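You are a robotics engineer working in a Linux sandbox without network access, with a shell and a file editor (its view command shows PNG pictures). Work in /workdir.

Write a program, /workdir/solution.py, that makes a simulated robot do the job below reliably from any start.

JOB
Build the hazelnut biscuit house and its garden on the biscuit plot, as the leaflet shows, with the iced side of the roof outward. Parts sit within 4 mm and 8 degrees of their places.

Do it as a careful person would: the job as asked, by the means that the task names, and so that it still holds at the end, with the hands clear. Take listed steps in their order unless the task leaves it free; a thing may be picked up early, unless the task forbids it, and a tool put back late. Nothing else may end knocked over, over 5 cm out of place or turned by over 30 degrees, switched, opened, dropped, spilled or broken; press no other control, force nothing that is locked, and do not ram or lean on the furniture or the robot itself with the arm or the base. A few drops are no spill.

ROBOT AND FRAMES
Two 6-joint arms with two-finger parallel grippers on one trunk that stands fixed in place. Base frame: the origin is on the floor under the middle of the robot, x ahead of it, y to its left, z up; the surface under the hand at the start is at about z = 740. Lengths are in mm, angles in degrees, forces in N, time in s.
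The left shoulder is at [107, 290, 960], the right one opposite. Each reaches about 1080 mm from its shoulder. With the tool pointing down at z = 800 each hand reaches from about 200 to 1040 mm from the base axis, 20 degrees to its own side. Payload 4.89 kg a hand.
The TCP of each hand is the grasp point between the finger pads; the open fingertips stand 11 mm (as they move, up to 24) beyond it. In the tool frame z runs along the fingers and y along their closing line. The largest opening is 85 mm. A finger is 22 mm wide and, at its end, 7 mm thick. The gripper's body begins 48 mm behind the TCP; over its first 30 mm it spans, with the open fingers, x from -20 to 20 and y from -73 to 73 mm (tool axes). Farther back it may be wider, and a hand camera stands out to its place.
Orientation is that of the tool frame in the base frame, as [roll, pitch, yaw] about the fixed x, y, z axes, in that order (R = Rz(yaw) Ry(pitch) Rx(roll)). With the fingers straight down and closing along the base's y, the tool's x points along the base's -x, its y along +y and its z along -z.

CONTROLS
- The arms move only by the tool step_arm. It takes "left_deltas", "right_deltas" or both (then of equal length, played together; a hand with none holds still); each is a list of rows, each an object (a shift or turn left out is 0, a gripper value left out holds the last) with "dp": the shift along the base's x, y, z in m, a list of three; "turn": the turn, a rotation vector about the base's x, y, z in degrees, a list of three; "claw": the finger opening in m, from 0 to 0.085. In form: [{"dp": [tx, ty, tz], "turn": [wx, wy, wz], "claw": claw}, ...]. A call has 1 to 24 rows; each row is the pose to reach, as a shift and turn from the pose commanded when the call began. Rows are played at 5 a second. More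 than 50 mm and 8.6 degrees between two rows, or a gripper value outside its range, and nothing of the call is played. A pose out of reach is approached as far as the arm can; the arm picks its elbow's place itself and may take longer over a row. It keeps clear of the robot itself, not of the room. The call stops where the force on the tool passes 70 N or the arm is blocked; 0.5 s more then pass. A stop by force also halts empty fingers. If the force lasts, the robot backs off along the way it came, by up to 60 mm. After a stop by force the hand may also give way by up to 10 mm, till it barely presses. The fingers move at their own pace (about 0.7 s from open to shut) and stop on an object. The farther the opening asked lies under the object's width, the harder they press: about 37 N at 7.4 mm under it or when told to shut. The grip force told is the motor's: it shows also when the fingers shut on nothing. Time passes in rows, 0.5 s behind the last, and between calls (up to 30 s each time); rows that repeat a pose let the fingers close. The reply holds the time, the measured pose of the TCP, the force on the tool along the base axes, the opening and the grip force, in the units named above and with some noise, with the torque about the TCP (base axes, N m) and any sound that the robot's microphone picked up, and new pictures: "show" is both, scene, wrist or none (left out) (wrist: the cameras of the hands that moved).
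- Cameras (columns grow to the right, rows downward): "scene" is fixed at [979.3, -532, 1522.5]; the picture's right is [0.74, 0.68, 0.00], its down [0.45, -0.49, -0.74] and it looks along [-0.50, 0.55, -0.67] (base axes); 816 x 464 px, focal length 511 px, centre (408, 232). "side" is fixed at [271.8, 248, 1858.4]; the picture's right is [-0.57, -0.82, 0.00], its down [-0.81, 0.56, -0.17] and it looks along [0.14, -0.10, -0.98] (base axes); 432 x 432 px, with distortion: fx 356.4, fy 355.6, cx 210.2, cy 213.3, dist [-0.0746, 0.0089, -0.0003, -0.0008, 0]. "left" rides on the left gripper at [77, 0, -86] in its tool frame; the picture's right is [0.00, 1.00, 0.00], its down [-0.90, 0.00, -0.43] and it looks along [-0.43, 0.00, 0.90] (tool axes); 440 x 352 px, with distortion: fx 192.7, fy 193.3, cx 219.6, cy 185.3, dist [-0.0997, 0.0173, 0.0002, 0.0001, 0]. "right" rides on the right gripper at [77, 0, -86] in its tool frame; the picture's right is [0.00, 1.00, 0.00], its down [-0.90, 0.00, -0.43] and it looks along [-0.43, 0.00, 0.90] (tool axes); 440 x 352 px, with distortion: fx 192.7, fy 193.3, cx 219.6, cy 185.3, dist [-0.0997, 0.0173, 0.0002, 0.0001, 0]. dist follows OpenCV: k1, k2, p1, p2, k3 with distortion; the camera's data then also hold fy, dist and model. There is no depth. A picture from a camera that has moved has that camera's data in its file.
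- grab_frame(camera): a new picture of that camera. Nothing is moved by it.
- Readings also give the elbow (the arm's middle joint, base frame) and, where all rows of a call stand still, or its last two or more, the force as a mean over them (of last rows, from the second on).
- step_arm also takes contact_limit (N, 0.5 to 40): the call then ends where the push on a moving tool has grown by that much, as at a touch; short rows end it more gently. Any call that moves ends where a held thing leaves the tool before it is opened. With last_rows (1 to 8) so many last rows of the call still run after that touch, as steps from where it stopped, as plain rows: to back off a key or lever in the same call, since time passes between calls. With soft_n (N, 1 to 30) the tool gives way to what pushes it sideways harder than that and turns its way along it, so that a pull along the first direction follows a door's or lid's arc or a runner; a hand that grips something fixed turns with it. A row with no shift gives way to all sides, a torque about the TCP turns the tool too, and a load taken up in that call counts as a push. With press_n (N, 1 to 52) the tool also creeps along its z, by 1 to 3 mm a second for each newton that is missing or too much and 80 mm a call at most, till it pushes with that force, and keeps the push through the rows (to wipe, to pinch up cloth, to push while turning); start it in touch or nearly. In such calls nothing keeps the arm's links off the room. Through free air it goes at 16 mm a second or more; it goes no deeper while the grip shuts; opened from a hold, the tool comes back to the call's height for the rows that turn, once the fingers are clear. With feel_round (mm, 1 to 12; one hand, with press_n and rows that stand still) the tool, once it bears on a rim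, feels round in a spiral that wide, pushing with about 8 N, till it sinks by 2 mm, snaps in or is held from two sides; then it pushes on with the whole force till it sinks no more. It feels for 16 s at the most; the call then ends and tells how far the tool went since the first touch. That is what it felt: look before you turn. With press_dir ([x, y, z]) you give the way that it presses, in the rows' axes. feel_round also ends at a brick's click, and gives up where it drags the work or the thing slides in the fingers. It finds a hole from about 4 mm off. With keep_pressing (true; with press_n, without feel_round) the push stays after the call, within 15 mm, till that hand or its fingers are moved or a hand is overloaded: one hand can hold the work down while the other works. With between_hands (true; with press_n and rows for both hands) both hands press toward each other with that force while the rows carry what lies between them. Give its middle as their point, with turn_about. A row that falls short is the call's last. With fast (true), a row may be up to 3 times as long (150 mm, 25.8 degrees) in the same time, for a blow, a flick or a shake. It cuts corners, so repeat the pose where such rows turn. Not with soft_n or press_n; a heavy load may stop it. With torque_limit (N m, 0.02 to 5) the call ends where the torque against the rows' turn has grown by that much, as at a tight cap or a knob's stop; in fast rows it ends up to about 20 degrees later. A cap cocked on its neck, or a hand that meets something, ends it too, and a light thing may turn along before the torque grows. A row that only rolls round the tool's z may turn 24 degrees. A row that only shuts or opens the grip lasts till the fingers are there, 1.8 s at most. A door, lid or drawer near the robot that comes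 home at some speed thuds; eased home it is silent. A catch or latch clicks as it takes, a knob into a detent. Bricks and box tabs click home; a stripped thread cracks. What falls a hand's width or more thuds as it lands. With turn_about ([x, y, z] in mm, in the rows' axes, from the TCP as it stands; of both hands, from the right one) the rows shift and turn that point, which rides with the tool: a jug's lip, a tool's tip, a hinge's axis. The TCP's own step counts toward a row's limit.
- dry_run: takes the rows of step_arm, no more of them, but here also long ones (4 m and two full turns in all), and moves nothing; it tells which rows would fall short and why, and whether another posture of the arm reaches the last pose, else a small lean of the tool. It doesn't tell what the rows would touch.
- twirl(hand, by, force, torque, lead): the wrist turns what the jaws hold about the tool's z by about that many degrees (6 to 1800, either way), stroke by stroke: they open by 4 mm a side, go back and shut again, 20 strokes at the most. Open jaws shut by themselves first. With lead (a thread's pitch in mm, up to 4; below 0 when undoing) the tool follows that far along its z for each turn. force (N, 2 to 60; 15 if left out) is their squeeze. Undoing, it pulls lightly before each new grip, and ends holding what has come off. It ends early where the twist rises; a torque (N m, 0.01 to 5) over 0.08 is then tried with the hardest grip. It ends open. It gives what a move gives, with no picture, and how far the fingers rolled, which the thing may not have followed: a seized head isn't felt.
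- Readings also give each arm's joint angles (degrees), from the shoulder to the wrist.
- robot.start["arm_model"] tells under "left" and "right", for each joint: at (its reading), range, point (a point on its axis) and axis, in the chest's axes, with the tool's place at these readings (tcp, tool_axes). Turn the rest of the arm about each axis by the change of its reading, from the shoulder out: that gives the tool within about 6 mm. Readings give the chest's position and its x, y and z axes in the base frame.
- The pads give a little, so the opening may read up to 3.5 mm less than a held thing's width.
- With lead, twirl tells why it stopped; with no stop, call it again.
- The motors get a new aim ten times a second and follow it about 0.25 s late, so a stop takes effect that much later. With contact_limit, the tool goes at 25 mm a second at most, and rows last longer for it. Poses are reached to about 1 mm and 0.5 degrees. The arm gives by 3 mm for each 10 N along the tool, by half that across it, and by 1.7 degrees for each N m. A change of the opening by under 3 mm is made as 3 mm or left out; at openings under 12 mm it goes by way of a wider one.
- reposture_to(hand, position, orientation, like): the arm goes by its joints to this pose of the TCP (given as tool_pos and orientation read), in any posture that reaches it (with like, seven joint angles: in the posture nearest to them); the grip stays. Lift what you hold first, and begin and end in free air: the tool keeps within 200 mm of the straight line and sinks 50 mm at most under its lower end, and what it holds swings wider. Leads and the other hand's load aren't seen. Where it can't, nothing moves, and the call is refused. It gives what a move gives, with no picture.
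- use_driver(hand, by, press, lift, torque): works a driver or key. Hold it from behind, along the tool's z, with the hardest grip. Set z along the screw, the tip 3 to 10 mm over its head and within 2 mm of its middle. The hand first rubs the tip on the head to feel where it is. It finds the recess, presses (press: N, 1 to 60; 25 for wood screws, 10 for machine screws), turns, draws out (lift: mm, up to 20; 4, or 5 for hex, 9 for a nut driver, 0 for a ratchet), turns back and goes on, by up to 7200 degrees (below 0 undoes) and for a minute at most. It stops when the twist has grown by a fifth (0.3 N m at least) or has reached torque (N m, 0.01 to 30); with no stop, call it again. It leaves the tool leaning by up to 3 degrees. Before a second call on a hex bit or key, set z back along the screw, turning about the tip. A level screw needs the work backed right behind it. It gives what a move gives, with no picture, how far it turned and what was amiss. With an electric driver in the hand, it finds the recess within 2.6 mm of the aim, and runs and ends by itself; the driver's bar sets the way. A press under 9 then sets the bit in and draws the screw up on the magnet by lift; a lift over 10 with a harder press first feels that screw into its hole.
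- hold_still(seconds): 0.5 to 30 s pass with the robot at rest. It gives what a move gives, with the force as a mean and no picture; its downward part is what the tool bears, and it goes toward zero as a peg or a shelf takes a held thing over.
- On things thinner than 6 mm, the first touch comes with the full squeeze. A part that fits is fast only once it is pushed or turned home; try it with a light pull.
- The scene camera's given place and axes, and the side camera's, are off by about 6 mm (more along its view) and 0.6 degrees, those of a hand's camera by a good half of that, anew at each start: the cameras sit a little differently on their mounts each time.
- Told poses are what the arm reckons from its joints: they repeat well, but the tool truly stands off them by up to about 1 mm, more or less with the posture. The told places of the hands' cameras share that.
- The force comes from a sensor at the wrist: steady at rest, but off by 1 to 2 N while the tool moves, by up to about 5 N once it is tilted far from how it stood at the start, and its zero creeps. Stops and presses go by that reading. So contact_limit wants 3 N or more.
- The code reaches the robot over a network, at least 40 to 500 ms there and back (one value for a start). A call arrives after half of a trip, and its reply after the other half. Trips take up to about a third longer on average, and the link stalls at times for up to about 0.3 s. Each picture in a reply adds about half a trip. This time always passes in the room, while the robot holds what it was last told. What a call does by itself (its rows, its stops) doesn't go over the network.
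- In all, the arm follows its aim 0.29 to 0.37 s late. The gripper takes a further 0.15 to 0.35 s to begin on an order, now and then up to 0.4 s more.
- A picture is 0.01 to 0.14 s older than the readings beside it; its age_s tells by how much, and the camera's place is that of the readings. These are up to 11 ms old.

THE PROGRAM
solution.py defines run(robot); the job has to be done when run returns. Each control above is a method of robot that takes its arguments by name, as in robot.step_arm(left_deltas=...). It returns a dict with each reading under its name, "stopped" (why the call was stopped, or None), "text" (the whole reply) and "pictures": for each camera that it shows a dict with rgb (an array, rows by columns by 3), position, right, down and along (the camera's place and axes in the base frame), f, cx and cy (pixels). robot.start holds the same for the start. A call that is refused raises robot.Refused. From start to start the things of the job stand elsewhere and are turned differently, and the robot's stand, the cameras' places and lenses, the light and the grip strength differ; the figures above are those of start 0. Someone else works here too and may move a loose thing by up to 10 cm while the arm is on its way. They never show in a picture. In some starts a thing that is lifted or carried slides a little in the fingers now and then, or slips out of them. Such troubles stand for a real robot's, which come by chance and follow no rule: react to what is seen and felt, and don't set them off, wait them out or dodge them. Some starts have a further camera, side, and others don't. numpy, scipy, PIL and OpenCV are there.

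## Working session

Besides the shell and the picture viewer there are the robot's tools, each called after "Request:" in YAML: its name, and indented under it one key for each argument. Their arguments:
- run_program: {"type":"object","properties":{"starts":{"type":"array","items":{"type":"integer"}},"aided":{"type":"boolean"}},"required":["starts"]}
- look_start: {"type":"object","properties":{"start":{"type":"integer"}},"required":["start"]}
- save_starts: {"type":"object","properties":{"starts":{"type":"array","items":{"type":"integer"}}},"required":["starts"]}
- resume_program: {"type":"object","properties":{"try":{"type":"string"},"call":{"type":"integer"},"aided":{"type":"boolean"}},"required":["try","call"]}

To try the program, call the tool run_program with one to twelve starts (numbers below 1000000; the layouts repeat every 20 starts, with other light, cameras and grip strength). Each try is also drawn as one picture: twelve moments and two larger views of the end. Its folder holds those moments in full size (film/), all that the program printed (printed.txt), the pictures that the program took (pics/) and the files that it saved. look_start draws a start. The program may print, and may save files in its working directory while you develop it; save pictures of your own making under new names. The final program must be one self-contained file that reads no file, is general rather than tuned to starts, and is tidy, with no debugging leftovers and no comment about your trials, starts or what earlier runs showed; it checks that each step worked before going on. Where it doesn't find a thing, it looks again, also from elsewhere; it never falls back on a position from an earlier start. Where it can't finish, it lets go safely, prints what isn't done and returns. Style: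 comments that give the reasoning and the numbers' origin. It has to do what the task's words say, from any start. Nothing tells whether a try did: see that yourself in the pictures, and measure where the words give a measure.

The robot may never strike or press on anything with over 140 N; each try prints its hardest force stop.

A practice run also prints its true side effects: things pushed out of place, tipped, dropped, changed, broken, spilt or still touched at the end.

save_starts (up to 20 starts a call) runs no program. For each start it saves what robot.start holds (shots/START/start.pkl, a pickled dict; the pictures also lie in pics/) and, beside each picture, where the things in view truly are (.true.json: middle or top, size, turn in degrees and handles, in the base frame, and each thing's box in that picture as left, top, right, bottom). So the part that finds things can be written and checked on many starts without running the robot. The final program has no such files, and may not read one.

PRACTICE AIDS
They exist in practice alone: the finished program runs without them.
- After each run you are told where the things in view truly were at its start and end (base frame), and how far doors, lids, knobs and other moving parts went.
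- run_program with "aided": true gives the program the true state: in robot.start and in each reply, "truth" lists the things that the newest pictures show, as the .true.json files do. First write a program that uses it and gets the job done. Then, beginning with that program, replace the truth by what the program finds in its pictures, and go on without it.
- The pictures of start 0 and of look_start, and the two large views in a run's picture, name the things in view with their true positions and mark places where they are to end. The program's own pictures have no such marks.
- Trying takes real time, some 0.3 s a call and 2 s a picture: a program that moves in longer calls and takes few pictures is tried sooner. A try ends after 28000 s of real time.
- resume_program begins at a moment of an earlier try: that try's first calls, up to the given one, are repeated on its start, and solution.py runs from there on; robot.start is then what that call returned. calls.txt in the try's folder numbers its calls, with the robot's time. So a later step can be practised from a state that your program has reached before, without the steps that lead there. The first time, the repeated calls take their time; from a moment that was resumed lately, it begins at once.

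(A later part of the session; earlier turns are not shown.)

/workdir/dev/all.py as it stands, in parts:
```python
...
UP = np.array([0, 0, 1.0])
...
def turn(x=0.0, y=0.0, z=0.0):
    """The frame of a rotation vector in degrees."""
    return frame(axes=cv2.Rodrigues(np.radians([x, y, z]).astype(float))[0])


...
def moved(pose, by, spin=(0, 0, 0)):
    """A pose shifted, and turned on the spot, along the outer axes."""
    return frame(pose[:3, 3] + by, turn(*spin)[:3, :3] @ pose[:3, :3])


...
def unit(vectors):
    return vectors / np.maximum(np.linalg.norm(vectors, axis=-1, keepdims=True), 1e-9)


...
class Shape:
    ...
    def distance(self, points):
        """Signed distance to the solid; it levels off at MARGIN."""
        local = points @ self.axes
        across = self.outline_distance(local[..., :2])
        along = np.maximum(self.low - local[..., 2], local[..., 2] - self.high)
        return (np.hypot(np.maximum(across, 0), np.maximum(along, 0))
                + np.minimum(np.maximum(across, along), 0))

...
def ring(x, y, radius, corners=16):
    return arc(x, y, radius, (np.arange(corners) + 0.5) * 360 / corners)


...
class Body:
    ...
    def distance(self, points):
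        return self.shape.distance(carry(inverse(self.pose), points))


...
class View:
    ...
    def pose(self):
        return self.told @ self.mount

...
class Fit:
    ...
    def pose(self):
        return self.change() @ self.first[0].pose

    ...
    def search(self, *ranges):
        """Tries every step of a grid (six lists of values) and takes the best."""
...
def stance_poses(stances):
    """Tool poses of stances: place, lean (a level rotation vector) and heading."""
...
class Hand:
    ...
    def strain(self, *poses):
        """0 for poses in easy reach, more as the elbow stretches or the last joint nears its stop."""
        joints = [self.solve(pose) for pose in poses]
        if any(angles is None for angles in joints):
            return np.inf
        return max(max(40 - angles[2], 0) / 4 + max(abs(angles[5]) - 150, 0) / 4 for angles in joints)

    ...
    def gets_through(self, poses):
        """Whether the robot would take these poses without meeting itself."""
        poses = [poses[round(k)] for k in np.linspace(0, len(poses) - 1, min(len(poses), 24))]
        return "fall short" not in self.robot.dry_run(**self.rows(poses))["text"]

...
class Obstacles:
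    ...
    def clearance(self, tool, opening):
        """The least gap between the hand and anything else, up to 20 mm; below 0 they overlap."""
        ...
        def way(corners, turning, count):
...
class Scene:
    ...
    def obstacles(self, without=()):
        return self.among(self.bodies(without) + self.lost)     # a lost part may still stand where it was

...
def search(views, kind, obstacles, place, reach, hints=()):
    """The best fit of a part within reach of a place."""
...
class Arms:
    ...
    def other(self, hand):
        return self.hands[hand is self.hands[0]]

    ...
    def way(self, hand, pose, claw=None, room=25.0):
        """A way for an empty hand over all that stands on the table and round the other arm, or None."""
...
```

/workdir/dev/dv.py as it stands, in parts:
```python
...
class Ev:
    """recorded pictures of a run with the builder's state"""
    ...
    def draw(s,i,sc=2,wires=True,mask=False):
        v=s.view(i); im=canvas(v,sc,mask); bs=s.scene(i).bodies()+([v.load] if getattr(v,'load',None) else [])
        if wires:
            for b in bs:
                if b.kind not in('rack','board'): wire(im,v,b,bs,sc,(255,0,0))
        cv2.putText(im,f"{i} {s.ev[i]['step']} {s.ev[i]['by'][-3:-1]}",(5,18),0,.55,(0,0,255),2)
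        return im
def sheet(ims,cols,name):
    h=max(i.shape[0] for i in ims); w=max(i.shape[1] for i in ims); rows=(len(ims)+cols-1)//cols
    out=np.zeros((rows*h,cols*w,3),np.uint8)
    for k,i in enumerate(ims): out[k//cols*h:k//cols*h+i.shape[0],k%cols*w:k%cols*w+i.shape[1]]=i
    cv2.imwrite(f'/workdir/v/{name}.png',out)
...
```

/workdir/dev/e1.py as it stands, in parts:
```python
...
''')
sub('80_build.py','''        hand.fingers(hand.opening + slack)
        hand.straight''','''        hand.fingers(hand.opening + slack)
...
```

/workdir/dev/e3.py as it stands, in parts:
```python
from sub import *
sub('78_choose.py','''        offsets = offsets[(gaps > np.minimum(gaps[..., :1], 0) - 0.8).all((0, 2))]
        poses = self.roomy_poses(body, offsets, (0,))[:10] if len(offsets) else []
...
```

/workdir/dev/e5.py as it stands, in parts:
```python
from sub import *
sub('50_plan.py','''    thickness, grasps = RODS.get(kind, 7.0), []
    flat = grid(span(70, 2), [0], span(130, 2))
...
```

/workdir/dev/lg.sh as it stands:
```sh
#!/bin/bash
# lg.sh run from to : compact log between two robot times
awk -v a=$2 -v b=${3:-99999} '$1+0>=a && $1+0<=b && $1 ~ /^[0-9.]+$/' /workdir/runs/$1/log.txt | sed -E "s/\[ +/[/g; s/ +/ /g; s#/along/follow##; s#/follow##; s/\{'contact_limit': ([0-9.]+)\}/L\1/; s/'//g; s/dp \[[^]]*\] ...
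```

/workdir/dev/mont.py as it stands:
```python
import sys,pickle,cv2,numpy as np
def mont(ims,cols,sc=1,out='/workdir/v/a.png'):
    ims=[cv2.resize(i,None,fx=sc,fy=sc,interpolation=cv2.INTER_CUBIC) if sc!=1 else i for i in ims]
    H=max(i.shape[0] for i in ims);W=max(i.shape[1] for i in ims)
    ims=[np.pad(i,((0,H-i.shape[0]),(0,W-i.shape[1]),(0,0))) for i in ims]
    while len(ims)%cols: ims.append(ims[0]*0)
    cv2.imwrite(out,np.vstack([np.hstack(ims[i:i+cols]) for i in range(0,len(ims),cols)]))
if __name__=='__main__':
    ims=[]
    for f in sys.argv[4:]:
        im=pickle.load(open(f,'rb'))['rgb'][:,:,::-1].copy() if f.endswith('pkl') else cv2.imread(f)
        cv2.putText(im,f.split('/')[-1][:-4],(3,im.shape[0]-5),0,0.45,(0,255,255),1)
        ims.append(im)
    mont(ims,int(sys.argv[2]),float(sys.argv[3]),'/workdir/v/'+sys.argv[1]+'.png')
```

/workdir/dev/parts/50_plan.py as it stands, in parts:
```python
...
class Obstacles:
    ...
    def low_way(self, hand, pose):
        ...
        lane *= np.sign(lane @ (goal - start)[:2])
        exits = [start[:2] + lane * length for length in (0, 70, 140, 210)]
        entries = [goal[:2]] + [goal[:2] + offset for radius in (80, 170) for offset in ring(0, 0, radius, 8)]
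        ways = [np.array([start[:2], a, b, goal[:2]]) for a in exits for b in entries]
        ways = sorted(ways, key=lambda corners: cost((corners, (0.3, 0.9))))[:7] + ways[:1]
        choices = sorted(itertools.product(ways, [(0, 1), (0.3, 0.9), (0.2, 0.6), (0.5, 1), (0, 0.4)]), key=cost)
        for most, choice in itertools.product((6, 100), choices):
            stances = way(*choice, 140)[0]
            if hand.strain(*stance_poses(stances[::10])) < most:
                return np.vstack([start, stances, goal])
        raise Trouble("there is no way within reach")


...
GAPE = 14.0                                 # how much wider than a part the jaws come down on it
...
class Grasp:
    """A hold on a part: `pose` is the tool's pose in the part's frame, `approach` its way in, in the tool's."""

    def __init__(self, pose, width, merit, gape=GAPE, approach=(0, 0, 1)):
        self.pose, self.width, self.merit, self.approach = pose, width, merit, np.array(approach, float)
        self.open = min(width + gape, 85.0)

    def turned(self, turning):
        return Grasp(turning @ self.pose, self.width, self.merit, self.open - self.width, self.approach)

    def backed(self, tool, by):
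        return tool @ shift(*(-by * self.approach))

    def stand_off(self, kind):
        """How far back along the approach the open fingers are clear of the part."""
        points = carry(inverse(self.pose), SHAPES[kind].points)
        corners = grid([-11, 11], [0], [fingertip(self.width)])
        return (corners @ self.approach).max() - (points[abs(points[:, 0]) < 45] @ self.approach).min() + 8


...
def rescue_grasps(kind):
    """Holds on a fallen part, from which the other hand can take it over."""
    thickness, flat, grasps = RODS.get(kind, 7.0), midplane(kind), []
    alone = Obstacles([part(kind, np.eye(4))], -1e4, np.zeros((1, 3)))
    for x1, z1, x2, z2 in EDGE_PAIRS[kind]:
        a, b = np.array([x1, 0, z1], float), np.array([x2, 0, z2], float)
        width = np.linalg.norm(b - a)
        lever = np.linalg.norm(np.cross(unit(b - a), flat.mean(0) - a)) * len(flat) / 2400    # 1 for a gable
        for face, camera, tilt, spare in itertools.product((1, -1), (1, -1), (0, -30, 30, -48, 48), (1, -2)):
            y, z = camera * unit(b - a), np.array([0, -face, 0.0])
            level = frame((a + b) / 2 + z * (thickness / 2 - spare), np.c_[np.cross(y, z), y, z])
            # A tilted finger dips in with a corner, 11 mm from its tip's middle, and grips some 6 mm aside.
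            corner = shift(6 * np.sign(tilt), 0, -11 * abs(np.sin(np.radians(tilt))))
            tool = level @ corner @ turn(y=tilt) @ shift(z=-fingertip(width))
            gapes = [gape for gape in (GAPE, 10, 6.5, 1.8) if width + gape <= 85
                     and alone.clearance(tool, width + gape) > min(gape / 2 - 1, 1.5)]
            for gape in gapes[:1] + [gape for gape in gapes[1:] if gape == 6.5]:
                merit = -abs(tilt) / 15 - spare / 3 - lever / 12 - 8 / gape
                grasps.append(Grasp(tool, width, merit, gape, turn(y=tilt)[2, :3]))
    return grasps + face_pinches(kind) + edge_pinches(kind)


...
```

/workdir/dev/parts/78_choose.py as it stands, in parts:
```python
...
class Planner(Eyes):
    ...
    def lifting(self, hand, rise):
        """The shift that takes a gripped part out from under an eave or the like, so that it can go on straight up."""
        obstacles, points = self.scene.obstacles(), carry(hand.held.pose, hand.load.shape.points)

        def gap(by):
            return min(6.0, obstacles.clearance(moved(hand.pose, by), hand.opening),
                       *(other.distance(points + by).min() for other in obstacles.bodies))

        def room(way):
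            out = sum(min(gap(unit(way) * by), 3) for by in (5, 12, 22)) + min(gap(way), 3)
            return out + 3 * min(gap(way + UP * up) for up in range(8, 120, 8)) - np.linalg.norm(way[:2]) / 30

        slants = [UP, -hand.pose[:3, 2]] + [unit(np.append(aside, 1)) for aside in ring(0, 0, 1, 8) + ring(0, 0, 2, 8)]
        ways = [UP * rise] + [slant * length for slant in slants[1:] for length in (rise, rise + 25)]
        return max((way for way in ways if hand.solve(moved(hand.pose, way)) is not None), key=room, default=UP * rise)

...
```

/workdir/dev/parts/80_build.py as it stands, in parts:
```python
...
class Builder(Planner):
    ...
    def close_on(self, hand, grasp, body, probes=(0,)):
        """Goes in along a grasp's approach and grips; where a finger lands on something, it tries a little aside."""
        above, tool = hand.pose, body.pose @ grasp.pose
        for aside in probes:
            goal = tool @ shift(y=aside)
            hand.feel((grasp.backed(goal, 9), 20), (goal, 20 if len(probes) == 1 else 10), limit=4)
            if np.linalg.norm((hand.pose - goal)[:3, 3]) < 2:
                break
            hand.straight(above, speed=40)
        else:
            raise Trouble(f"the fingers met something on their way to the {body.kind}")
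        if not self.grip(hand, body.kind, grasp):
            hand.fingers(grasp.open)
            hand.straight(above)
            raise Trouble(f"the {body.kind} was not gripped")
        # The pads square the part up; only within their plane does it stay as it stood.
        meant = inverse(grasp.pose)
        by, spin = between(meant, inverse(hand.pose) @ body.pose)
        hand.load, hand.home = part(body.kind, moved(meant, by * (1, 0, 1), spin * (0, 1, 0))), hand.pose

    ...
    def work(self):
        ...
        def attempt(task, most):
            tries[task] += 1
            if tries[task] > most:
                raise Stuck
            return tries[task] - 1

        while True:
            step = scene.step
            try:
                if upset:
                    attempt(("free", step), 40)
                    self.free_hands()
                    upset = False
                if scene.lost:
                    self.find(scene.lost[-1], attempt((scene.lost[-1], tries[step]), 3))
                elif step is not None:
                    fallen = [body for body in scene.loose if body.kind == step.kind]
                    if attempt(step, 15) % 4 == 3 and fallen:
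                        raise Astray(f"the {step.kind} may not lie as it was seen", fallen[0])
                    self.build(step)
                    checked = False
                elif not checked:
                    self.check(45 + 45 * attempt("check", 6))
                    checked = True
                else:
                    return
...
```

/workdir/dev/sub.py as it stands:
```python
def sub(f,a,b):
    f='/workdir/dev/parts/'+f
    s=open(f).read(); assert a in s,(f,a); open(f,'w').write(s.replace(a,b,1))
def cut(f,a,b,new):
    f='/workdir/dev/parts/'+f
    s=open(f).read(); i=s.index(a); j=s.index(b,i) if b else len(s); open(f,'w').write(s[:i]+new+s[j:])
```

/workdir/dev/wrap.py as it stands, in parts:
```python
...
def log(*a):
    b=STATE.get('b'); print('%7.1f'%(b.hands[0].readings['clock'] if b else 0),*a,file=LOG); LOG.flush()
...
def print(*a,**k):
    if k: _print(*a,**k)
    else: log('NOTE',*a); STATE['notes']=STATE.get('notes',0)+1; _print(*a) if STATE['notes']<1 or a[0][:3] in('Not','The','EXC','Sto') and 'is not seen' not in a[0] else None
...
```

```bash
cd /workdir/dev; cat > /tmp/ed.py <<'EOF'
from sub import *
cut('78_choose.py','''        def gap(by):
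            return min(6.0''','''        slants = [UP, -hand''','''        def merit(by):                              # room counts up to 4 mm, an overlap four times over
            gap = min(obstacles.clearance(moved(hand.pose, by), hand.opening),
                      *(other.distance(points + by).min() for other in obstacles.bodies))
            return min(4, gap, 4 * gap)

        def room(way):
            return (sum(merit(unit(way) * by) for by in (5, 12, 22)) + merit(way) - np.linalg.norm(way[:2]) / 20
                    + 2 * min(merit(way + UP * up) for up in range(8, 120, 8)))

''')
sub('78_choose.py','''        slants = [UP, -hand.pose[:3, 2]] + [unit(np.append(aside, 1)) for aside in ring(0, 0, 1, 8) + ring(0, 0, 2, 8)]
        ways = [UP * rise] + [slant * length for slant in slants[1:] for length in (rise, rise + 25)]
''','''        slants = [-hand.pose[:3, 2]] + [unit(np.append(aside, 1)) for aside in ring(0, 0, 1, 8) + ring(0, 0, 2, 8)]
        ways = [UP * rise] + [slant * length for slant in slants for length in (rise, rise + 25)]
''')
EOF
PYTHONPATH=. python /tmp/ed.py; timeout 560 python t.py | grep -v "way \[ 0.  0. "; python rs.py 046s501:224 1
```

```text
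start312 45 window gable [ 730. -383.  765.] way [20.  8. 21.] out [ 3.1  7.1 13.1 18.6] column 18.6 (straight up 3.1) 2.5s
start404 131 post [380. 234. 754.] way [  8. -20.  21.] out [ 0.   4.   4.8 13.2] column 20.0 (straight up 20.0) 2.2s
start501 110 foot [562. 157. 764.] way [22. 17. 48.] out [ 0.   9.5 12.6 11. ] column 11.0 (straight up -3.3) 2.6s
start501 176 fence [372.  94. 780.] way [-7. -4. 40.] out [-0.5  3.7  6.1 19.8] column 20.0 (straight up 14.7) 2.6s
start504 100 roof [ 522. -333.  771.] way [20.  8. 21.] out [-3.1 -0.9  4.6 14.8] column 16.1 (straight up -3.2) 2.7s
start504 126 roof [ 513. -288.  770.] way [20.  8. 21.] out [-3.2 -3.5  2.3 12.6] column 12.6 (straight up -3.2) 2.6s
start504 150 roof [ 518. -284.  773.] way [ 25. -10.  13.] out [-2.   1.8  6.  13.8] column 20.0 (straight up -2.0) 2.5s
start504 162 roof [ 519. -284.  772.] way [20. -8. 21.] out [-2.5  1.   7.4 16.9] column 16.9 (straight up -1.2) 2.5s
start504 174 roof [ 519. -283.  771.] way [20. -8. 21.] out [-1.8 -1.8  4.9 14.4] column 17.7 (straight up -0.4) 2.7s
start504 200 roof [ 593. -227.  788.] way [-12. -28.  31.] out [-2.1  3.6 13.  20. ] column 20.0 (straight up 6.1) 2.4s
start504 253 foot [576. 286. 776.] way [-11.   1.  50.] out [-0.5  1.9 16.7 20. ] column 20.0 (straight up 20.0) 2.4s
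start504 304 fence [646.  76. 749.] way [-8. 20. 21.] out [ 0.2  4.6  9.2 10.9] column 16.3 (straight up 20.0) 2.1s
start504 341 fence [526. 175. 768.] way [-1. -0. 33.] out [-0.9  0.   7.7 20. ] column 20.0 (straight up 20.0) 2.1s
start508 159 foot [658. 301. 760.] way [20.  8. 21.] out [-0.9  2.8  8.5 18. ] column 18.0 (straight up 5.1) 2.6s
start512 94 roof [ 725. -220.  755.] way [-6.  9. 28.] out [ 0.4  5.1 10.7 20. ] column 20.0 (straight up 20.0) 2.9s
start517 173 post [558. 284. 754.] way [-20.   8.  21.] out [ 0.3  4.3  7.  15.2] column 20.0 (straight up 20.0) 2.6s
start519 101 window gable [ 730. -206.  756.] way [20.  8. 21.] out [-0.2  4.5 11.8 20. ] column 20.0 (straight up 20.0) 2.5s
start519 217 roll [602. 176. 754.] way [ -8. -20.  21.] out [ 0.   4.2  7.8 20. ] column 20.0 (straight up 20.0) 3.1s
2695 ../solution.py
046_start501 call 1296
```

Request:
resume_program:
  try: "046_start501"
  call: 1296

```text
start 501: the program ran to its end; ended at 3195 s after 247 calls; force stops 0; side effects: none; picture: runs/048_start501/film.png
truly, at the start (base frame, mm): biscuit plot middle [471.0, 86.0, 750.0], turned -96.0 degrees; biscuit wall middle [328.0, -214.0, 785.0], turned -96.0 degrees; window gable middle [582.0, -240.0, 808.0], turned -96.0 degrees; roof panel middle [480.0, -230.0, 796.0], turned 61.0 degrees; fir tree foot middle [525.0, 435.0, 775.0], turned -90.0 degrees; fir tree crown middle [576.0, 435.0, 786.0], turned -90.0 degrees; gate post middle [372.0, 465.0, 776.0], turned -90.0 degrees; biscuit wall middle [379.0, -219.0, 785.0], turned -96.0 degrees; doorway gable middle [531.0, -235.0, 808.0], turned -96.0 degrees; roof panel middle [430.0, -225.0, 796.0], turned 61.0 degrees; fir tree foot middle [525.0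, 335.0, 775.0], turned -90.0 degrees; fir tree crown middle [576.0, 335.0, 786.0], turned -90.0 degrees; gate post middle [321.0, 465.0, 776.0], turned -90.0 degrees; biscuit fence middle [474.0, 435.0, 768.0], turned -90.0 degrees; biscuit fence middle [474.0, 335.0, 768.0], turned -90.0 degrees; biscuit fence middle [423.0, 435.0, 768.0], turned -90.0 degrees
truly, at the end (base frame, mm): biscuit plot middle [471.0, 86.0, 750.0], turned -96.0 degrees; biscuit wall middle [491.0, 132.0, 788.0], turned 174.0 degrees; window gable middle [532.0, 78.0, 820.0], turned -96.0 degrees; roof panel middle [489.0, 122.0, 847.0], turned -96.0 degrees; fir tree crown middle [543.0, 192.0, 798.0], turned 174.0 degrees; gate post middle [374.0, 121.0, 778.0], turned -96.0 degrees; biscuit wall middle [481.0, 36.0, 788.0], turned 174.0 degrees; doorway gable middle [440.0, 89.0, 820.0], turned -96.0 degrees; roof panel middle [482.0, 45.0, 847.0], turned 84.0 degrees; fir tree foot middle [520.0, -32.0, 779.0], turned -96.0 degrees; fir tree crown middle [519.0, -31.0, 798.0], turned -6.0 degrees; gate post middle [369.0, 70.0, 778.0], turned 129.0 degrees; biscuit fence middle [364.0, 12.0, 771.0], turned -95.0 degrees; biscuit fence middle [380.0, 180.0, 771.0], turned -95.0 degrees; biscuit fence middle [423.0, -42.0, 771.0], turned 175.0 degrees; cocoa door biscuit middle [422.0, 111.0, 779.0], turned -5.0 degrees
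The house and its garden are built.
```

```bash
cd /workdir/dev; d=$(ls -d /workdir/runs/04[89]* | tail -1); echo $d; grep "NOTE\|=====" $d/log.txt | cut -c1-200
```

```text
/workdir/runs/048_start501
 2499.1 NOTE The left roof panel is not seen at its place.
 2499.1 NOTE The ridge roll is not seen at its place.
 2549.7 NOTE found roll [442. -79. 747.] up [-0.12  0.99 -0.  ] err None pictures to 14
 2605.1 NOTE found roof [490. 126. 850.] up [-0.07 -0.69  0.72] err None pictures to 24
 2605.1 ===== left roof panel
 2636.2 NOTE Left roof panel: the roof panel had to be pressed home.
 2688.5 NOTE found roof [489. 120. 847.] up [-0.01 -0.7  -0.71] err None pictures to 34
 2688.5 ===== ridge roll
 2705.8 NOTE relay None
 2846.0 NOTE Ridge roll: the roll had to be slid to a better spot.
 2896.4 NOTE found roll [425. -91. 747.] up [-0.11  0.99 -0.  ] err None pictures to 44
 2896.4 ===== ridge roll
 2908.3 NOTE relay None
 3061.8 NOTE Ridge roll: the roll had to be slid to a better spot.
 3110.3 NOTE found roll [429. -99. 746.] up [-0.5   0.87 -0.  ] err None pictures to 54
 3110.3 ===== ridge roll
 3194.5 NOTE The house and its garden are built.
```

```bash
cd /workdir/dev; python - <<'EOF'
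from dv import *
E=Ev('048_start501'); n=len(E.ev)
sheet([E.draw(i,1,False) for i in (10,40,50,n-5,n-4,n-3)],3,'a')
EOF
W=170 ./lg.sh 048_start501 2700 2850 | grep -v "fit \[" | head -20
```

```text
 2705.8 NOTE relay None
 2705.8 #125 r travel 15 -> [441. -80.6 800.9] [179.6 0. 82.5] F [-1.8 -1.1 -1.5] w 5.1 0.0 
 2838.3 #126 r slide/feel 16 L3 -> [441.9 -79.8 775.5] [-179.9 0.1 82.6] F [-2.5 -0.7 1.8] w 4.9 0.0 TOUCH 12
 2841.5 #127 r move_aside/slide 9 {press_n: 4, press_dir: [0, 0, -1]} -> [406.2 -107.4 772.2] [-179.9 0. 82.6] F [-1.5 -0.3 -1.9] w 4.9 0.1 
 2844.3 #128 r straight 4 -> [405.9 -107.3 802.1] [-179.9 0.1 82.6] F [-1.7 0.5 -1.8] w 5.1 0.0 
 2846.0 !!!!! TROUBLE the roll had to be slid to a better spot
 2846.0 NOTE Ridge roll: the roll had to be slid to a better spot.
 2846.0 #129 r free_hands/fingers 2 -> [405.8 -107.3 802.1] [-179.9 0.1 82.6] F [-1.9 0. -1.8] w 10.0 0.1 
 2847.8 #131 r straight 9 -> [406.6 -107.5 887.1] [-179.9 0.1 82.6] F [-1.6 -0.4 -2.3] w 10.0 0.0 
```

View /workdir/v/a.png

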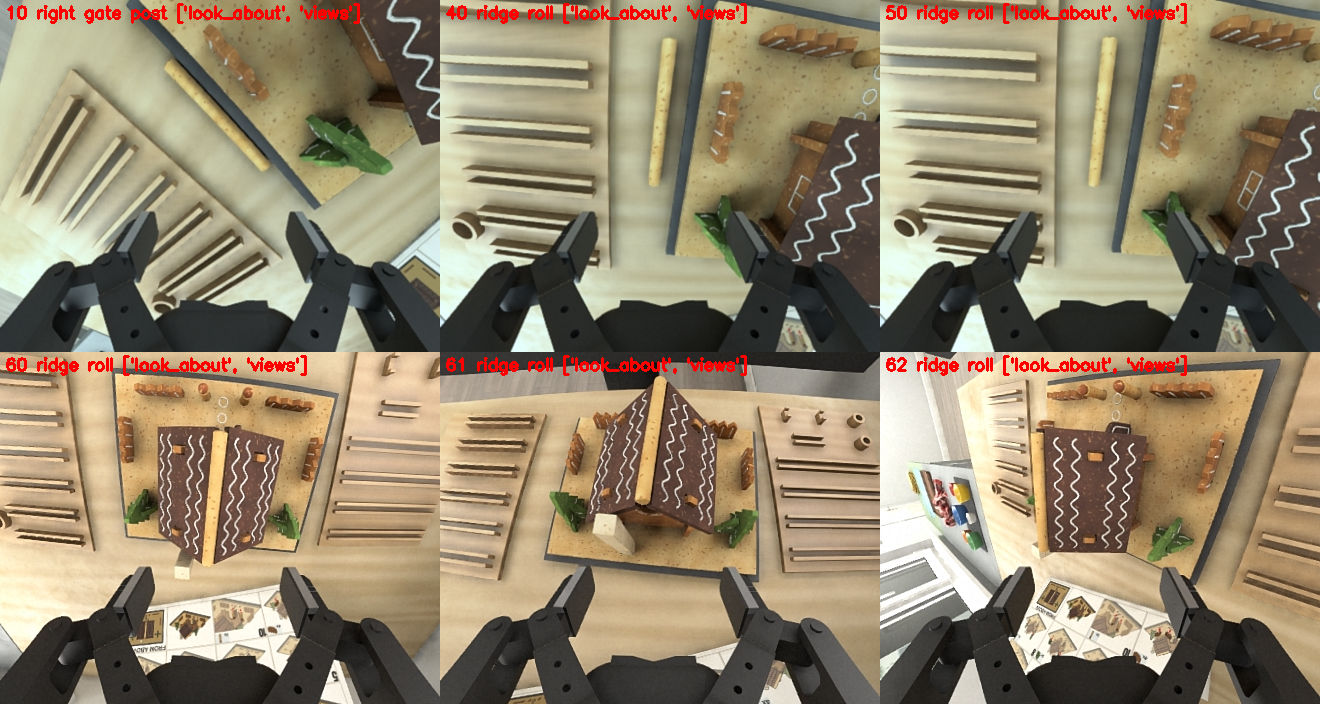

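```bash
cd /workdir/dev; python notes.py '046_start51*' | grep -v ":$" | cut -c1-700; grep -n "refused\|fell short" /workdir/runs/046_start504/log.txt | cut -c1-160
```

```text
046_start512
73 left wall: DROP@bring F27(z780 y0.0)
244 right wall: DROP@bring F49(z797 y0.0)
575 left roof panel: DROP@bring F92(z754 y1.0) Rr17.6/-0.5,
828 chimney: DROP@bring NF+ F194(z755 y1.0) R0 had to be slid to a better spot NF F222(z753 y1.0) R0 had to be slid to a better spot NF F241(z754 y1.0) may not lie as it was seen NF F260(z753 y1.0) R0 had to be slid to a better spot NF++ GIVEN UP chimney
2598 left fir foot: DROP@ins F379(z778 y0.0)
2828 left side fence: DROP@bring F406(z761 y1.0) out of reach+ may not lie as it was seen F416(z761 y1.0) out of reach++ may not lie as it was seen F426(z761 y1.0) out of reach++ may not lie as it was seen F436(z760 y1.0) out of reach++ GIVEN UP left side fence right side , left front , right front , left gate , right gate
046_start517
131 right wall: DROP@ins F36(z788 y0.0)
283 window gable: DROP@bring F51(z821 y0.0)
621 chimney: DROP@bring F89(z757 y1.0) Rr18.0/0.,
826 right fir foot: DROP@bring F113(z779 y0.0)
1187 left gate post: DROP@bring F157(z754 y0.7) Rl12.0/0., SLIP F171(z754 y0.7) R0 RELOC F183(z763 y1.0) may not lie as it was seen F193(z763 y1.0) Rl12.0/0.,
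1694 right gate post: The house and its garden are built
046_start519
66 left wall: DROP@ins F28(z787 y0.0)
147 right wall: DROP@bring F40(z760 y1.0) Rr65.0/0.,
380 window gable: DROP@bring F63(z757 y1.0) Rr54.5/0.5, SLIP F75(z757 y1.0) Rr54.5/0.5, is not clearly seen in hand SLIP F89(z756 y1.0) may not lie as it was seen F99(z756 y1.0) Rr54.5/0.5,
814 door: DROP@ins F119(z778 y0.0)
960 right roof panel: DROP@bring F137(z764 y1.0) Rr17.6/0.5, MET Rr17.6/-0.5, MET may not lie as it was seen F151(z764 y1.0) Rr17.6/-0.5, MET Rr17.6/0.5, MET Rr83.2/-0.5, MET may not lie as it was seen F167(z764 y1.0) Rr17.6/0.5, MET Rr83.2/0.5, SLIP F181(z764 y1.0) Rr17.6/-0.5, MET may not lie as it was seen F193(z764 y1.0) Rr83.2/0.5, MET Rr83.2/-0.5,
1758 ridge roll: DROP@bring F215(z755 y0.2)
1926 left fir foot: DROP@bring F237(z787 y0.0)
2069 right fir foot: DROP@bring F255(z788 y0.0)
2280 left side fence: DROP@bring F282(z748 y1.0) Rl60.0/0.,
2440 right side fence: DROP@bring F301(z743 y1.0) Rr41.0/0.5, NOGRIP Rr41.0/0.,
2811 left gate post: DROP@ins F333(z778 y0.0)
2905 right gate post: DROP@bring F345(z746 y0.3) Rl12.0/0., has slid too far in fingers F360(z746 y0.9) Rl12.0/0., The house and its garden are built
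862: 1164.1 !!!!! TROUBLE a move was refused (row 1 steps farther than a row can; nothing moved)
863: 1164.1 NOTE Left roof panel: a move was refused (row 1 steps farther than a row can; nothing moved).
1258: 1661.9 !!!!! TROUBLE the arm fell short
1259: 1661.9 NOTE Left roof panel: the arm fell short.
```

```bash
cd /workdir/dev; sed -n '848,866p;1248,1262p' /workdir/runs/046_start504/log.txt | cut -c1-230; echo; W=190 ./lg.sh 046_start519 1040 1075 | grep -v "fit \["; python - <<'EOF'
from dv import *
E=Ev('046_start519'); F=Ev('046_start504')
sheet([E.draw(i,1) for i in (133,138,139)]+[F.draw(i,1) for i in (94,99,100)],3,'a')
EOF
```

```text
 1140.4    #659 r fingers/follow/follow 2 dp [0. 0. 0.]  -> [ 519.4 -287.   784. ] [-177.9   15.2 -171.2] F [0.6 0.6 0.1] w 85.3 0.1  
 1142.1    #660 r fingers/follow/follow 2 dp [0. 0. 0.]  -> [ 519.3 -287.   784.2] [-177.8   15.2 -171.2] F [0.2 0.5 0.3] w 82.3 2.5  
 1143.2    #661 r fingers/follow/follow 2 dp [0. 0. 0.]  -> [ 519.3 -287.   784.2] [-177.8   15.2 -171.2] F [0.7 0.6 0.2] w 85.3 0.1  
 1145.0    #662 r fingers/follow/follow 2 dp [0. 0. 0.]  -> [ 519.3 -287.   784.3] [-177.8   15.2 -171.2] F [0.6 0.7 0.5] w 82.3 2.2  
 1146.1    #663 r fingers/follow/follow 2 dp [0. 0. 0.]  -> [ 519.3 -287.   784.3] [-177.8   15.2 -171.2] F [0.7 0.7 0.2] w 85.3 0.1  
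 1147.8    #664 r fingers/follow/follow 2 dp [0. 0. 0.]  -> [ 519.  -287.   784.1] [-177.8   15.1 -171.1] F [-0.5  0.2  0.9] w 85.3 0.1  
 1150.3    #665 r fingers/follow/follow 2 dp [0. 0. 0.]  -> [ 519.  -286.9  784.1] [-177.8   15.1 -171.2] F [ 0.2  0.3 -0.2] w 81.9 1.3 stopped in row 1 (right hand): the held thing left the tool; the commanded pose is now the mea
 1151.0    #666 r fingers/follow/follow 2 dp [0. 0. 0.]  -> [ 519.  -287.   784.1] [-177.8   15.1 -171.2] F [ 0.1  0.6 -0.5] w 81.9 1.6  
 1152.1    #667 r fingers/follow/follow 2 dp [0. 0. 0.]  -> [ 519.  -287.   784.2] [-177.8   15.1 -171.2] F [-0.1  0.3 -0.3] w 85.3 0.0  
 1153.3    #668 r fingers/follow/follow 2 dp [0. 0. 0.]  -> [ 518.8 -286.9  784.1] [-177.8   15.1 -171.2] F [0.1 0.8 1.2] w 84.7 0.0  
 1155.5    #669 r fingers/follow/follow 2 dp [0. 0. 0.]  -> [ 518.8 -286.8  784.4] [-177.9   15.1 -171.2] F [0.3 0.6 0.8] w 81.3 6.1 stopped in row 1 (right hand): the held thing left the tool; the commanded pose is now the measur
 1156.1    #670 r fingers/follow/follow 2 dp [0. 0. 0.]  -> [ 518.8 -286.9  784.5] [-177.9   15.1 -171.2] F [-0.1  0.1 -0.4] w 81.3 5.6  
 1157.3    #671 r along/follow/follow 4 dp [19.6   8.12 21.21]  -> [ 538.3 -278.7  805.5] [-177.8   15.1 -171.2] F [-0.5 -0.6 -0.6] w 81.3 6.5  
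 1159.1    #672 r along/follow/follow 24 dp [-155.09  291.4     9.28]  -> [409.2 -92.  829.3] [-145.7   54.  -130.9] F [ 2.   2.2 -0.1] w 81.3 5.9  
 1164.1 !!!!! TROUBLE a move was refused (row 1 steps farther than a row can; nothing moved)
 1164.1 NOTE Left roof panel: a move was refused (row 1 steps farther than a row can; nothing moved).
 1164.1    #673 r along/follow/follow 4 dp [ 0.    0.   27.42]  -> [409.9 -91.9 856.4] [-145.7   54.  -131. ] F [0.9 1.3 0.3] w 81.3 5.7  
 1165.8    #674 r along/follow/follow 18 dp [ 108.9 -195.   -41.9]  -> [ 518.5 -287.6  814.4] [-178.1   15.  -171.2] F [ 0.2  0.3 -0.9] w 81.3 6.1  
 1170.5    #675 r feel/follow/follow 15 dp [  0.    0.  -43.4] {'contact_limit': 3} -> [ 518.8 -287.3  795.5] [-178.1   15.  -171.2] F [ 1.6  0.1 -1.3] w 81.3 5.7 stopped in row 9 (right hand): the force on the tool changed by as 
 1646.1    #946 picture 177 left work/work/build/view
 1646.1   fit ['work', 'build', 'sight_plot'] plot 1 step [-1.59 -0.31  0.34 -0.01  0.01 -0.11]  sup 1.00 seen 99
 1646.1    #947 l feel/follow/follow 19 dp [-32.34  -1.58 -34.2 ] {'contact_limit': 3} -> [ 553.7 -104.2  885.1] [135.2  -0.1  94.8] F [ 5.3 -1.3  1.7] w 6.5 18.3 stopped in row 15 (left hand): the force on the tool changed by as 
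 1650.2    #948 l along/follow/follow 4 dp [11.28  0.91 11.31]  -> [ 565.5 -103.7  896.6] [135.3  -0.1  94.9] F [ 4.8 -1.4  0.5] w 6.5 18.8  
 1651.8    #953 r along/follow/follow 20 dp [ 330.5   279.6  -146.44]  -> [ 678.4 -152.7  955. ] [-136.3   -0.3   90.7] F [-0.3 -0.2 -1.3] w 85.3 0.0  
 1659.1    #954 picture 178 right build/insert/watch/view
 1659.1   fit ['build', 'insert', 'watch'] plot 1 step [0. 0. 0. 0. 0. 0.] [ 0.61  0.42 -1.05  0.04  0.04  0.07] sup 1.00 seen 112
 1659.1   fit ['build', 'insert', 'watch'] roof 1 step [ 0.65 -0.14  9.08  0.11 -1.29 -0.01]  sup 0.73 seen 160
 1659.1    #955 l feel/follow/follow 15 dp [-26.96  -3.54 -13.72] {'contact_limit': 3} -> [ 558.7 -104.9  895.1] [134.8  -0.6  94.9] F [ 5.  -1.8  0.7] w 6.5 18.1  
 1661.0    #956 l along/follow/follow 4 dp [11.28  0.91 11.31]  -> [ 558.7 -104.9  895.3] [134.7  -0.6  94.9] F [ 4.9 -2.   0.8] w 6.5 19.1  
 1661.9 !!!!! TROUBLE the arm fell short
 1661.9 NOTE Left roof panel: the arm fell short.
 1661.9    #958 r along/follow/follow 20 dp [-328.5 -277.5  145.2]  -> [ 349.3 -430.5 1100. ] [179.9  -0.2 180. ] F [ 0.3 -0.4 -0.6] w 85.3 0.0  
 1667.3    #959 l along/follow/follow 5 dp [ 0.    0.   41.17]  -> [ 557.9 -104.8  936.9] [134.8  -0.6  94.9] F [ 4.9 -1.7  0.5] w 6.5 18.7  
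 1669.1    #960 l along/follow/follow 23 dp [  52.7 -108.6  -45.3]  -> [ 611.1 -213.4  891.6] [-120.7  -20.   144.8] F [-0.9  1.9 -1. ] w 6.5 18.4  

 1046.8 NOTE relay (right, np.float64(17.6), array([0.5, 0. , 0.9]), array([501., -288., 823.]))
 1046.8 #611 r along/follow 23 -> [590.9 -200.2 855.4] [-178. 27.8 50.8] F [-0.4 -1. 2.4] w 19.2 0.0 
 1054.0 #612 picture 138 right seize/close_views/views/view
 1054.0 #614 r along/follow 5 -> [658.4 -258.3 853.1] [-178. 27.8 50.8] F [-0.9 -0.3 2.3] w 19.2 0.0 
 1055.9 #615 picture 139 right seize/close_views/views/view
 1055.9 #616 r along/follow 5 -> [625.2 -227.5 799.6] [-178.1 28.2 49.8] F [0. -0.7 2.6] w 19.2 0.0 
 1057.8 #617 r feel/follow 7 L4 -> [625.4 -227.2 789.2] [-178. 28.2 49.9] F [-0.1 0.2 2.9] w 19.2 0.0 TOUCH 7
 1060.0 #618 r along/follow 3 -> [625.5 -227.4 799.7] [-178.1 28.2 49.8] F [-0.5 -0.9 2.2] w 19.2 0.1 
 1061.3 #619 r feel/follow 7 L4 -> [625.1 -228.1 789.7] [-178.5 27.6 49.6] F [0. -0.7 2.4] w 19.2 0.0 TOUCH 7
 1063.3 #620 r along/follow 3 -> [625.4 -227.4 799.7] [-178.1 28.2 49.8] F [0.1 -0.8 1.5] w 19.2 0.0 
 1064.6 #621 r feel/follow 7 L4 -> [624.3 -226.6 788.8] [-178. 28.2 49.8] F [0. 0.3 5.4] w 19.2 0.6 TOUCH 7
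 1066.7 #622 r along/follow 3 -> [624.7 -228.1 799.9] [-178.1 28.2 49.8] F [0.1 -0.2 2.2] w 19.2 0.1 
 1068.0 #623 r feel/follow 7 L4 -> [626.6 -228.7 792.4] [-177.9 27.7 49.9] F [0. -0.8 2.3] w 19.2 0.2 TOUCH 5
 1069.6 #624 r along/follow 2 -> [624.8 -227.8 799.9] [-178.1 28.2 49.8] F [-0.1 -0.7 2. ] w 19.2 0.0 
 1070.7 #625 r feel/follow 7 L4 -> [624.4 -226.3 794.6] [-178.1 28.2 49.8] F [-0.4 -0.6 3.2] w 19.2 0.1 TOUCH 4
 1072.1 #626 r along/follow 2 -> [625.4 -226.7 799.5] [-178.1 28.2 49.8] F [-0.4 -0.5 2.1] w 19.2 0.0 
 1073.2 #627 r feel/follow 7 L4 -> [626.8 -229.7 789.5] [-178.3 27.8 49.7] F [0.2 -0.8 3. ] w 19.2 0.2 TOUCH 7
```

View /workdir/v/a.png

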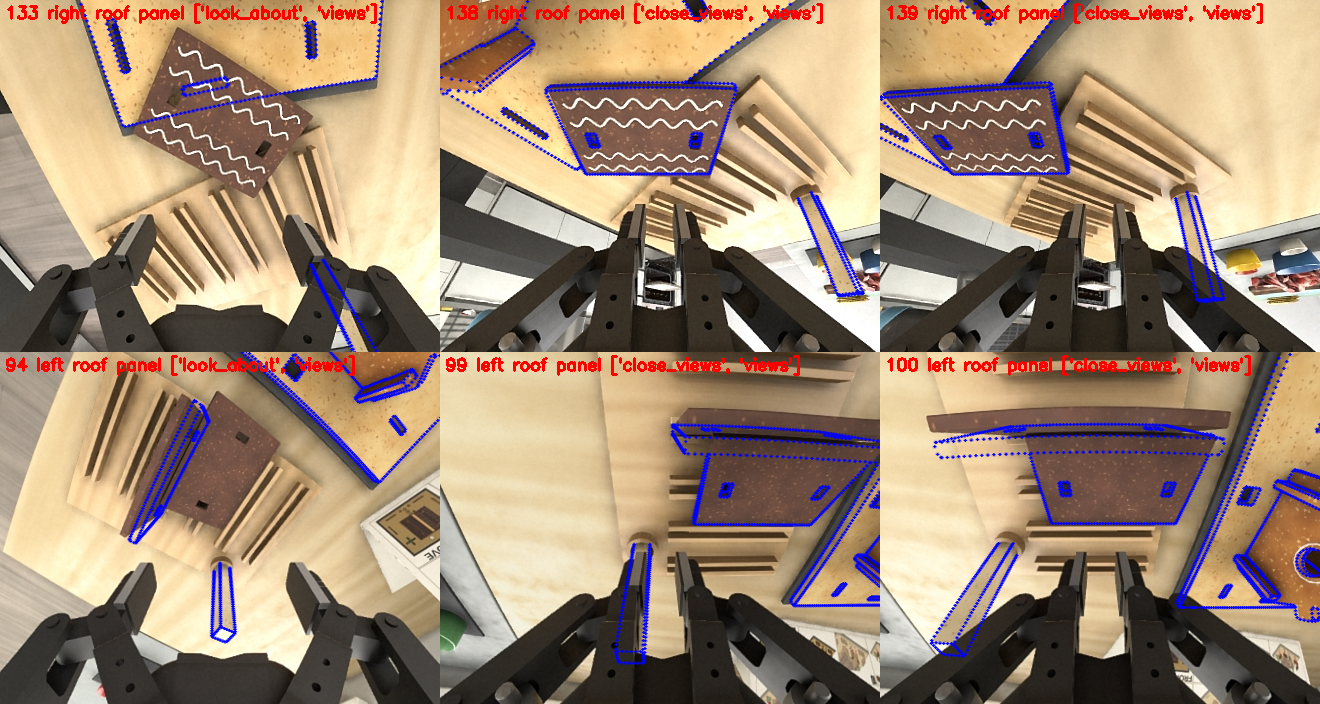

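```bash
cd /workdir/dev; python - <<'EOF'
import re,numpy as np,glob
for run in ('046_start519','046_start504','046_start501','046_start512'):
    L=open('/workdir/runs/%s/log.txt'%run).read().split('\n'); prev=None; step=''; out=''
    for l in L:
        m=re.search(r'===== (.*)',l)
        if m: step=m.group(1)
        if 'NOTE relay' in l and 'roof' in step: out+='\n'+run[-3:]+' '+re.sub(r'np.float64|array| ','',l[19:75])+' : '
        m=re.search(r'#\d+ (\w) (\S+) \d+ dp \[(.*?)\].*-> \[(.*?)\] \[(.*?)\]',l)
        if m:
            P=np.array(m.group(4).split(),float)
            if 'feel' in m.group(2) and prev is not None and 'roof' in step and out and out[-1]!='.':
                goal=prev+np.array(m.group(3).split(),float); out+='%.1f '%(P-goal)[2]
            if 'fingers' in m.group(2) and out and out[-1]==' ' and out[-2]!=':': out+='.'
            prev=P
    print(out)
EOF
grep -n "roof" parts/30_world.py
```

```text
519 ('right',(17.6),([0.5,0.,0.9]),arra : 4.0 4.5 3.5 7.2 9.3 4.3 9.6 .
519 ('right',(17.6),([-0.5,0.,0.9]),a : 3.0 2.9 8.5 8.9 8.9 9.5 3.0 .
519 ('right',(17.6),([-0.5,0.,0.9]),a : 2.5 2.6 2.3 2.3 8.9 9.1 9.9 .
519 ('right',(17.6),([0.5,0.,0.9]),arra : 2.5 2.6 2.2 2.6 2.4 9.8 9.2 .
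519 ('right',(83.2),([-0.5,0.,0.9]),a : 2.6 2.4 2.9 2.1 3.0 8.2 2.2 
519 ('right',(17.6),([0.5,0.,0.9]),arra : 3.8 3.8 3.9 3.3 9.0 8.9 9.7 .
519 ('right',(83.2),([0.5,0.,0.9]),arra : 1.9 .
519 ('right',(17.6),([-0.5,0.,0.9]),a : 4.0 3.9 3.8 8.9 3.8 9.5 10.1 .
519 ('right',(83.2),([0.5,0.,0.9]),arra : 2.4 2.0 2.7 2.1 9.3 2.1 8.9 
519 ('right',(83.2),([-0.5,0.,0.9]),a : 2.4 2.4 2.6 8.8 2.3 9.0 1.9 .

504 ('right',(17.6),([0.5,0.,0.9]),arra : -0.1 .
504 ('right',(17.6),([0.5,0.,0.9]),arra : 10.3 10.5 8.1 10.6 9.4 11.0 9.4 .
504 ('right',(17.6),([-0.5,0.,0.9]),a : 2.4 2.2 2.7 7.0 2.5 8.1 8.0 .
504 ('right',(83.2),([0.5,0.,0.9]),arra : 0.0 .
504 ('right',(83.2),([0.5,0.,0.9]),arra : 5.7 4.1 4.5 5.4 6.5 4.2 6.0 
504 ('right',(83.2),([-0.5,0.,0.9]),a : 0.7 .
504 ('right',(83.2),([-0.5,0.,0.9]),a : 0.8 .
504 ('right',(83.2),([-0.5,0.,0.9]),a : 0.4 .
504 ('right',(17.6),([0.5,0.,0.9]),arra : 0.1 .

501 ('right',(17.6),([0.5,0.,0.9]),arra : -0.1 .
501 ('right',(17.6),([0.5,0.,0.9]),arra : 0.2 .

512 ('right',(17.6),([-0.5,0.,0.9]),a : 0.3 .
17:      ("roof", in_row(-25.5, 0, 48.5)), ("roof", in_row(25.5, 0, 48.5)),
```

```bash
cd /workdir/dev; cat > /tmp/ed.py <<'EOF'
from sub import *
sub('50_plan.py','''    """A hold on a part: `pose` is the tool's pose in the part's frame, `approach` its way in, in the tool's."""

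    def __init__(self, pose, width, merit, gape=GAPE, approach=(0, 0, 1)):
        self.pose, self.width, self.merit, self.approach = pose, width, merit, np.array(approach, float)
        self.open = min(width + gape, 85.0)

    def turned(self, turning):
        return Grasp(turning @ self.pose, self.width, self.merit, self.open - self.width, self.approach)
''','''    """A hold on a part: `pose` is the tool's pose in the part's frame, `approach` its way in, in the tool's.

    The fingers may stop `leeway` mm short of that pose.
    """

    def __init__(self, pose, width, merit, gape=GAPE, approach=(0, 0, 1), leeway=2.0):
        self.pose, self.width, self.merit, self.approach = pose, width, merit, np.array(approach, float)
        self.open, self.leeway = min(width + gape, 85.0), leeway

    def turned(self, turning):
        return Grasp(turning @ self.pose, self.width, self.merit, self.open - self.width, self.approach, self.leeway)
''')
sub('50_plan.py','grasps.append(Grasp(tool, width, merit, gape, turn(y=tilt)[2, :3]))','grasps.append(Grasp(tool, width, merit, gape, turn(y=tilt)[2, :3], 3.2 - spare * 0.8))')
sub('80_build.py','if np.linalg.norm((hand.pose - goal)[:3, 3]) < 2:','if np.linalg.norm((hand.pose - goal)[:3, 3]) < grasp.leeway:')
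sub('50_plan.py','''            if hand.strain(*stance_poses(stances[::10])) < most:
''','''            poses = stance_poses(stances[np.linspace(0, 139, 20).astype(int)])
            if hand.strain(*poses) < most and (most > 6 or hand.gets_through(poses)):
''')
sub('80_build.py','attempt(step, 15) % 4','attempt(step, 24) % 4')
sub('80_build.py','attempt(("free", step), 40)','attempt(("free", step), 60)')
EOF
PYTHONPATH=. python /tmp/ed.py; grep "NOTE" /workdir/runs/046_start512/log.txt | sed -n '12,45p' | cut -c1-150; python - <<'EOF'
from dv import *
E=Ev('046_start512')
sheet([E.draw(i,1,i in(195,223)) for i in (190,191,195,218,219,223)],3,'a')
EOF
```

```text
  861.0 NOTE Chimney: the chimney slipped out of the fingers.
  912.3 NOTE Chimney: the chimney is not found.
 1255.6 NOTE Chimney: the chimney is not found.
 1311.6 NOTE found chimney [ 723. -368.  755.] up [-0.  1.  0.] err None pictures to 194
 1327.5 NOTE relay None
 1353.0 NOTE Chimney: the chimney had to be slid to a better spot.
 1393.5 NOTE Chimney: the chimney is not found.
 1499.1 NOTE found chimney [ 790. -366.  753.] up [0.27 0.96 0.01] err None pictures to 222
 1513.6 NOTE relay None
 1607.4 NOTE Chimney: the chimney had to be slid to a better spot.
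 1652.7 NOTE Chimney: the chimney is not found.
 1712.7 NOTE found chimney [ 786. -328.  754.] up [ 0.27 -0.96 -0.01] err None pictures to 241
 1712.7 NOTE Chimney: the chimney may not lie as it was seen.
 1767.7 NOTE Chimney: the chimney is not found.
 1829.6 NOTE found chimney [ 786. -328.  753.] up [ 0.28 -0.96 -0.01] err None pictures to 260
 1845.8 NOTE relay None
 1953.8 NOTE Chimney: the chimney had to be slid to a better spot.
 2014.8 NOTE Chimney: the chimney is not found.
 2339.3 NOTE Chimney: the chimney is not found.
 2595.4 NOTE Chimney: the chimney is not found.
 2598.4 NOTE GIVEN UP chimney
 2627.1 NOTE SIMULATED DROP ['work', 'build', 'insert', 'feel'] 6 19
 2631.3 NOTE Left fir foot: the foot slipped out of the fingers.
 2683.1 NOTE found foot [ 778. -109.  778.] up [0. 0. 1.] err None pictures to 379
 2852.0 NOTE SIMULATED DROP ['work', 'build', 'bring', 'along'] 8 18
 2856.5 NOTE Left side fence: the fence slipped out of the fingers.
 2905.0 NOTE found fence [743. 181. 761.] up [ 0. -1.  0.] err None pictures to 406
 2918.7 NOTE Left side fence: out of reach.
 2918.7 NOTE Left side fence: out of reach.
 2918.7 NOTE Left side fence: the fence may not lie as it was seen.
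 2983.9 NOTE found fence [744. 181. 761.] up [-0. -1. -0.] err None pictures to 416
 3002.7 NOTE Left side fence: out of reach.
 3002.7 NOTE Left side fence: out of reach.
 3002.7 NOTE Left side fence: out of reach.
```

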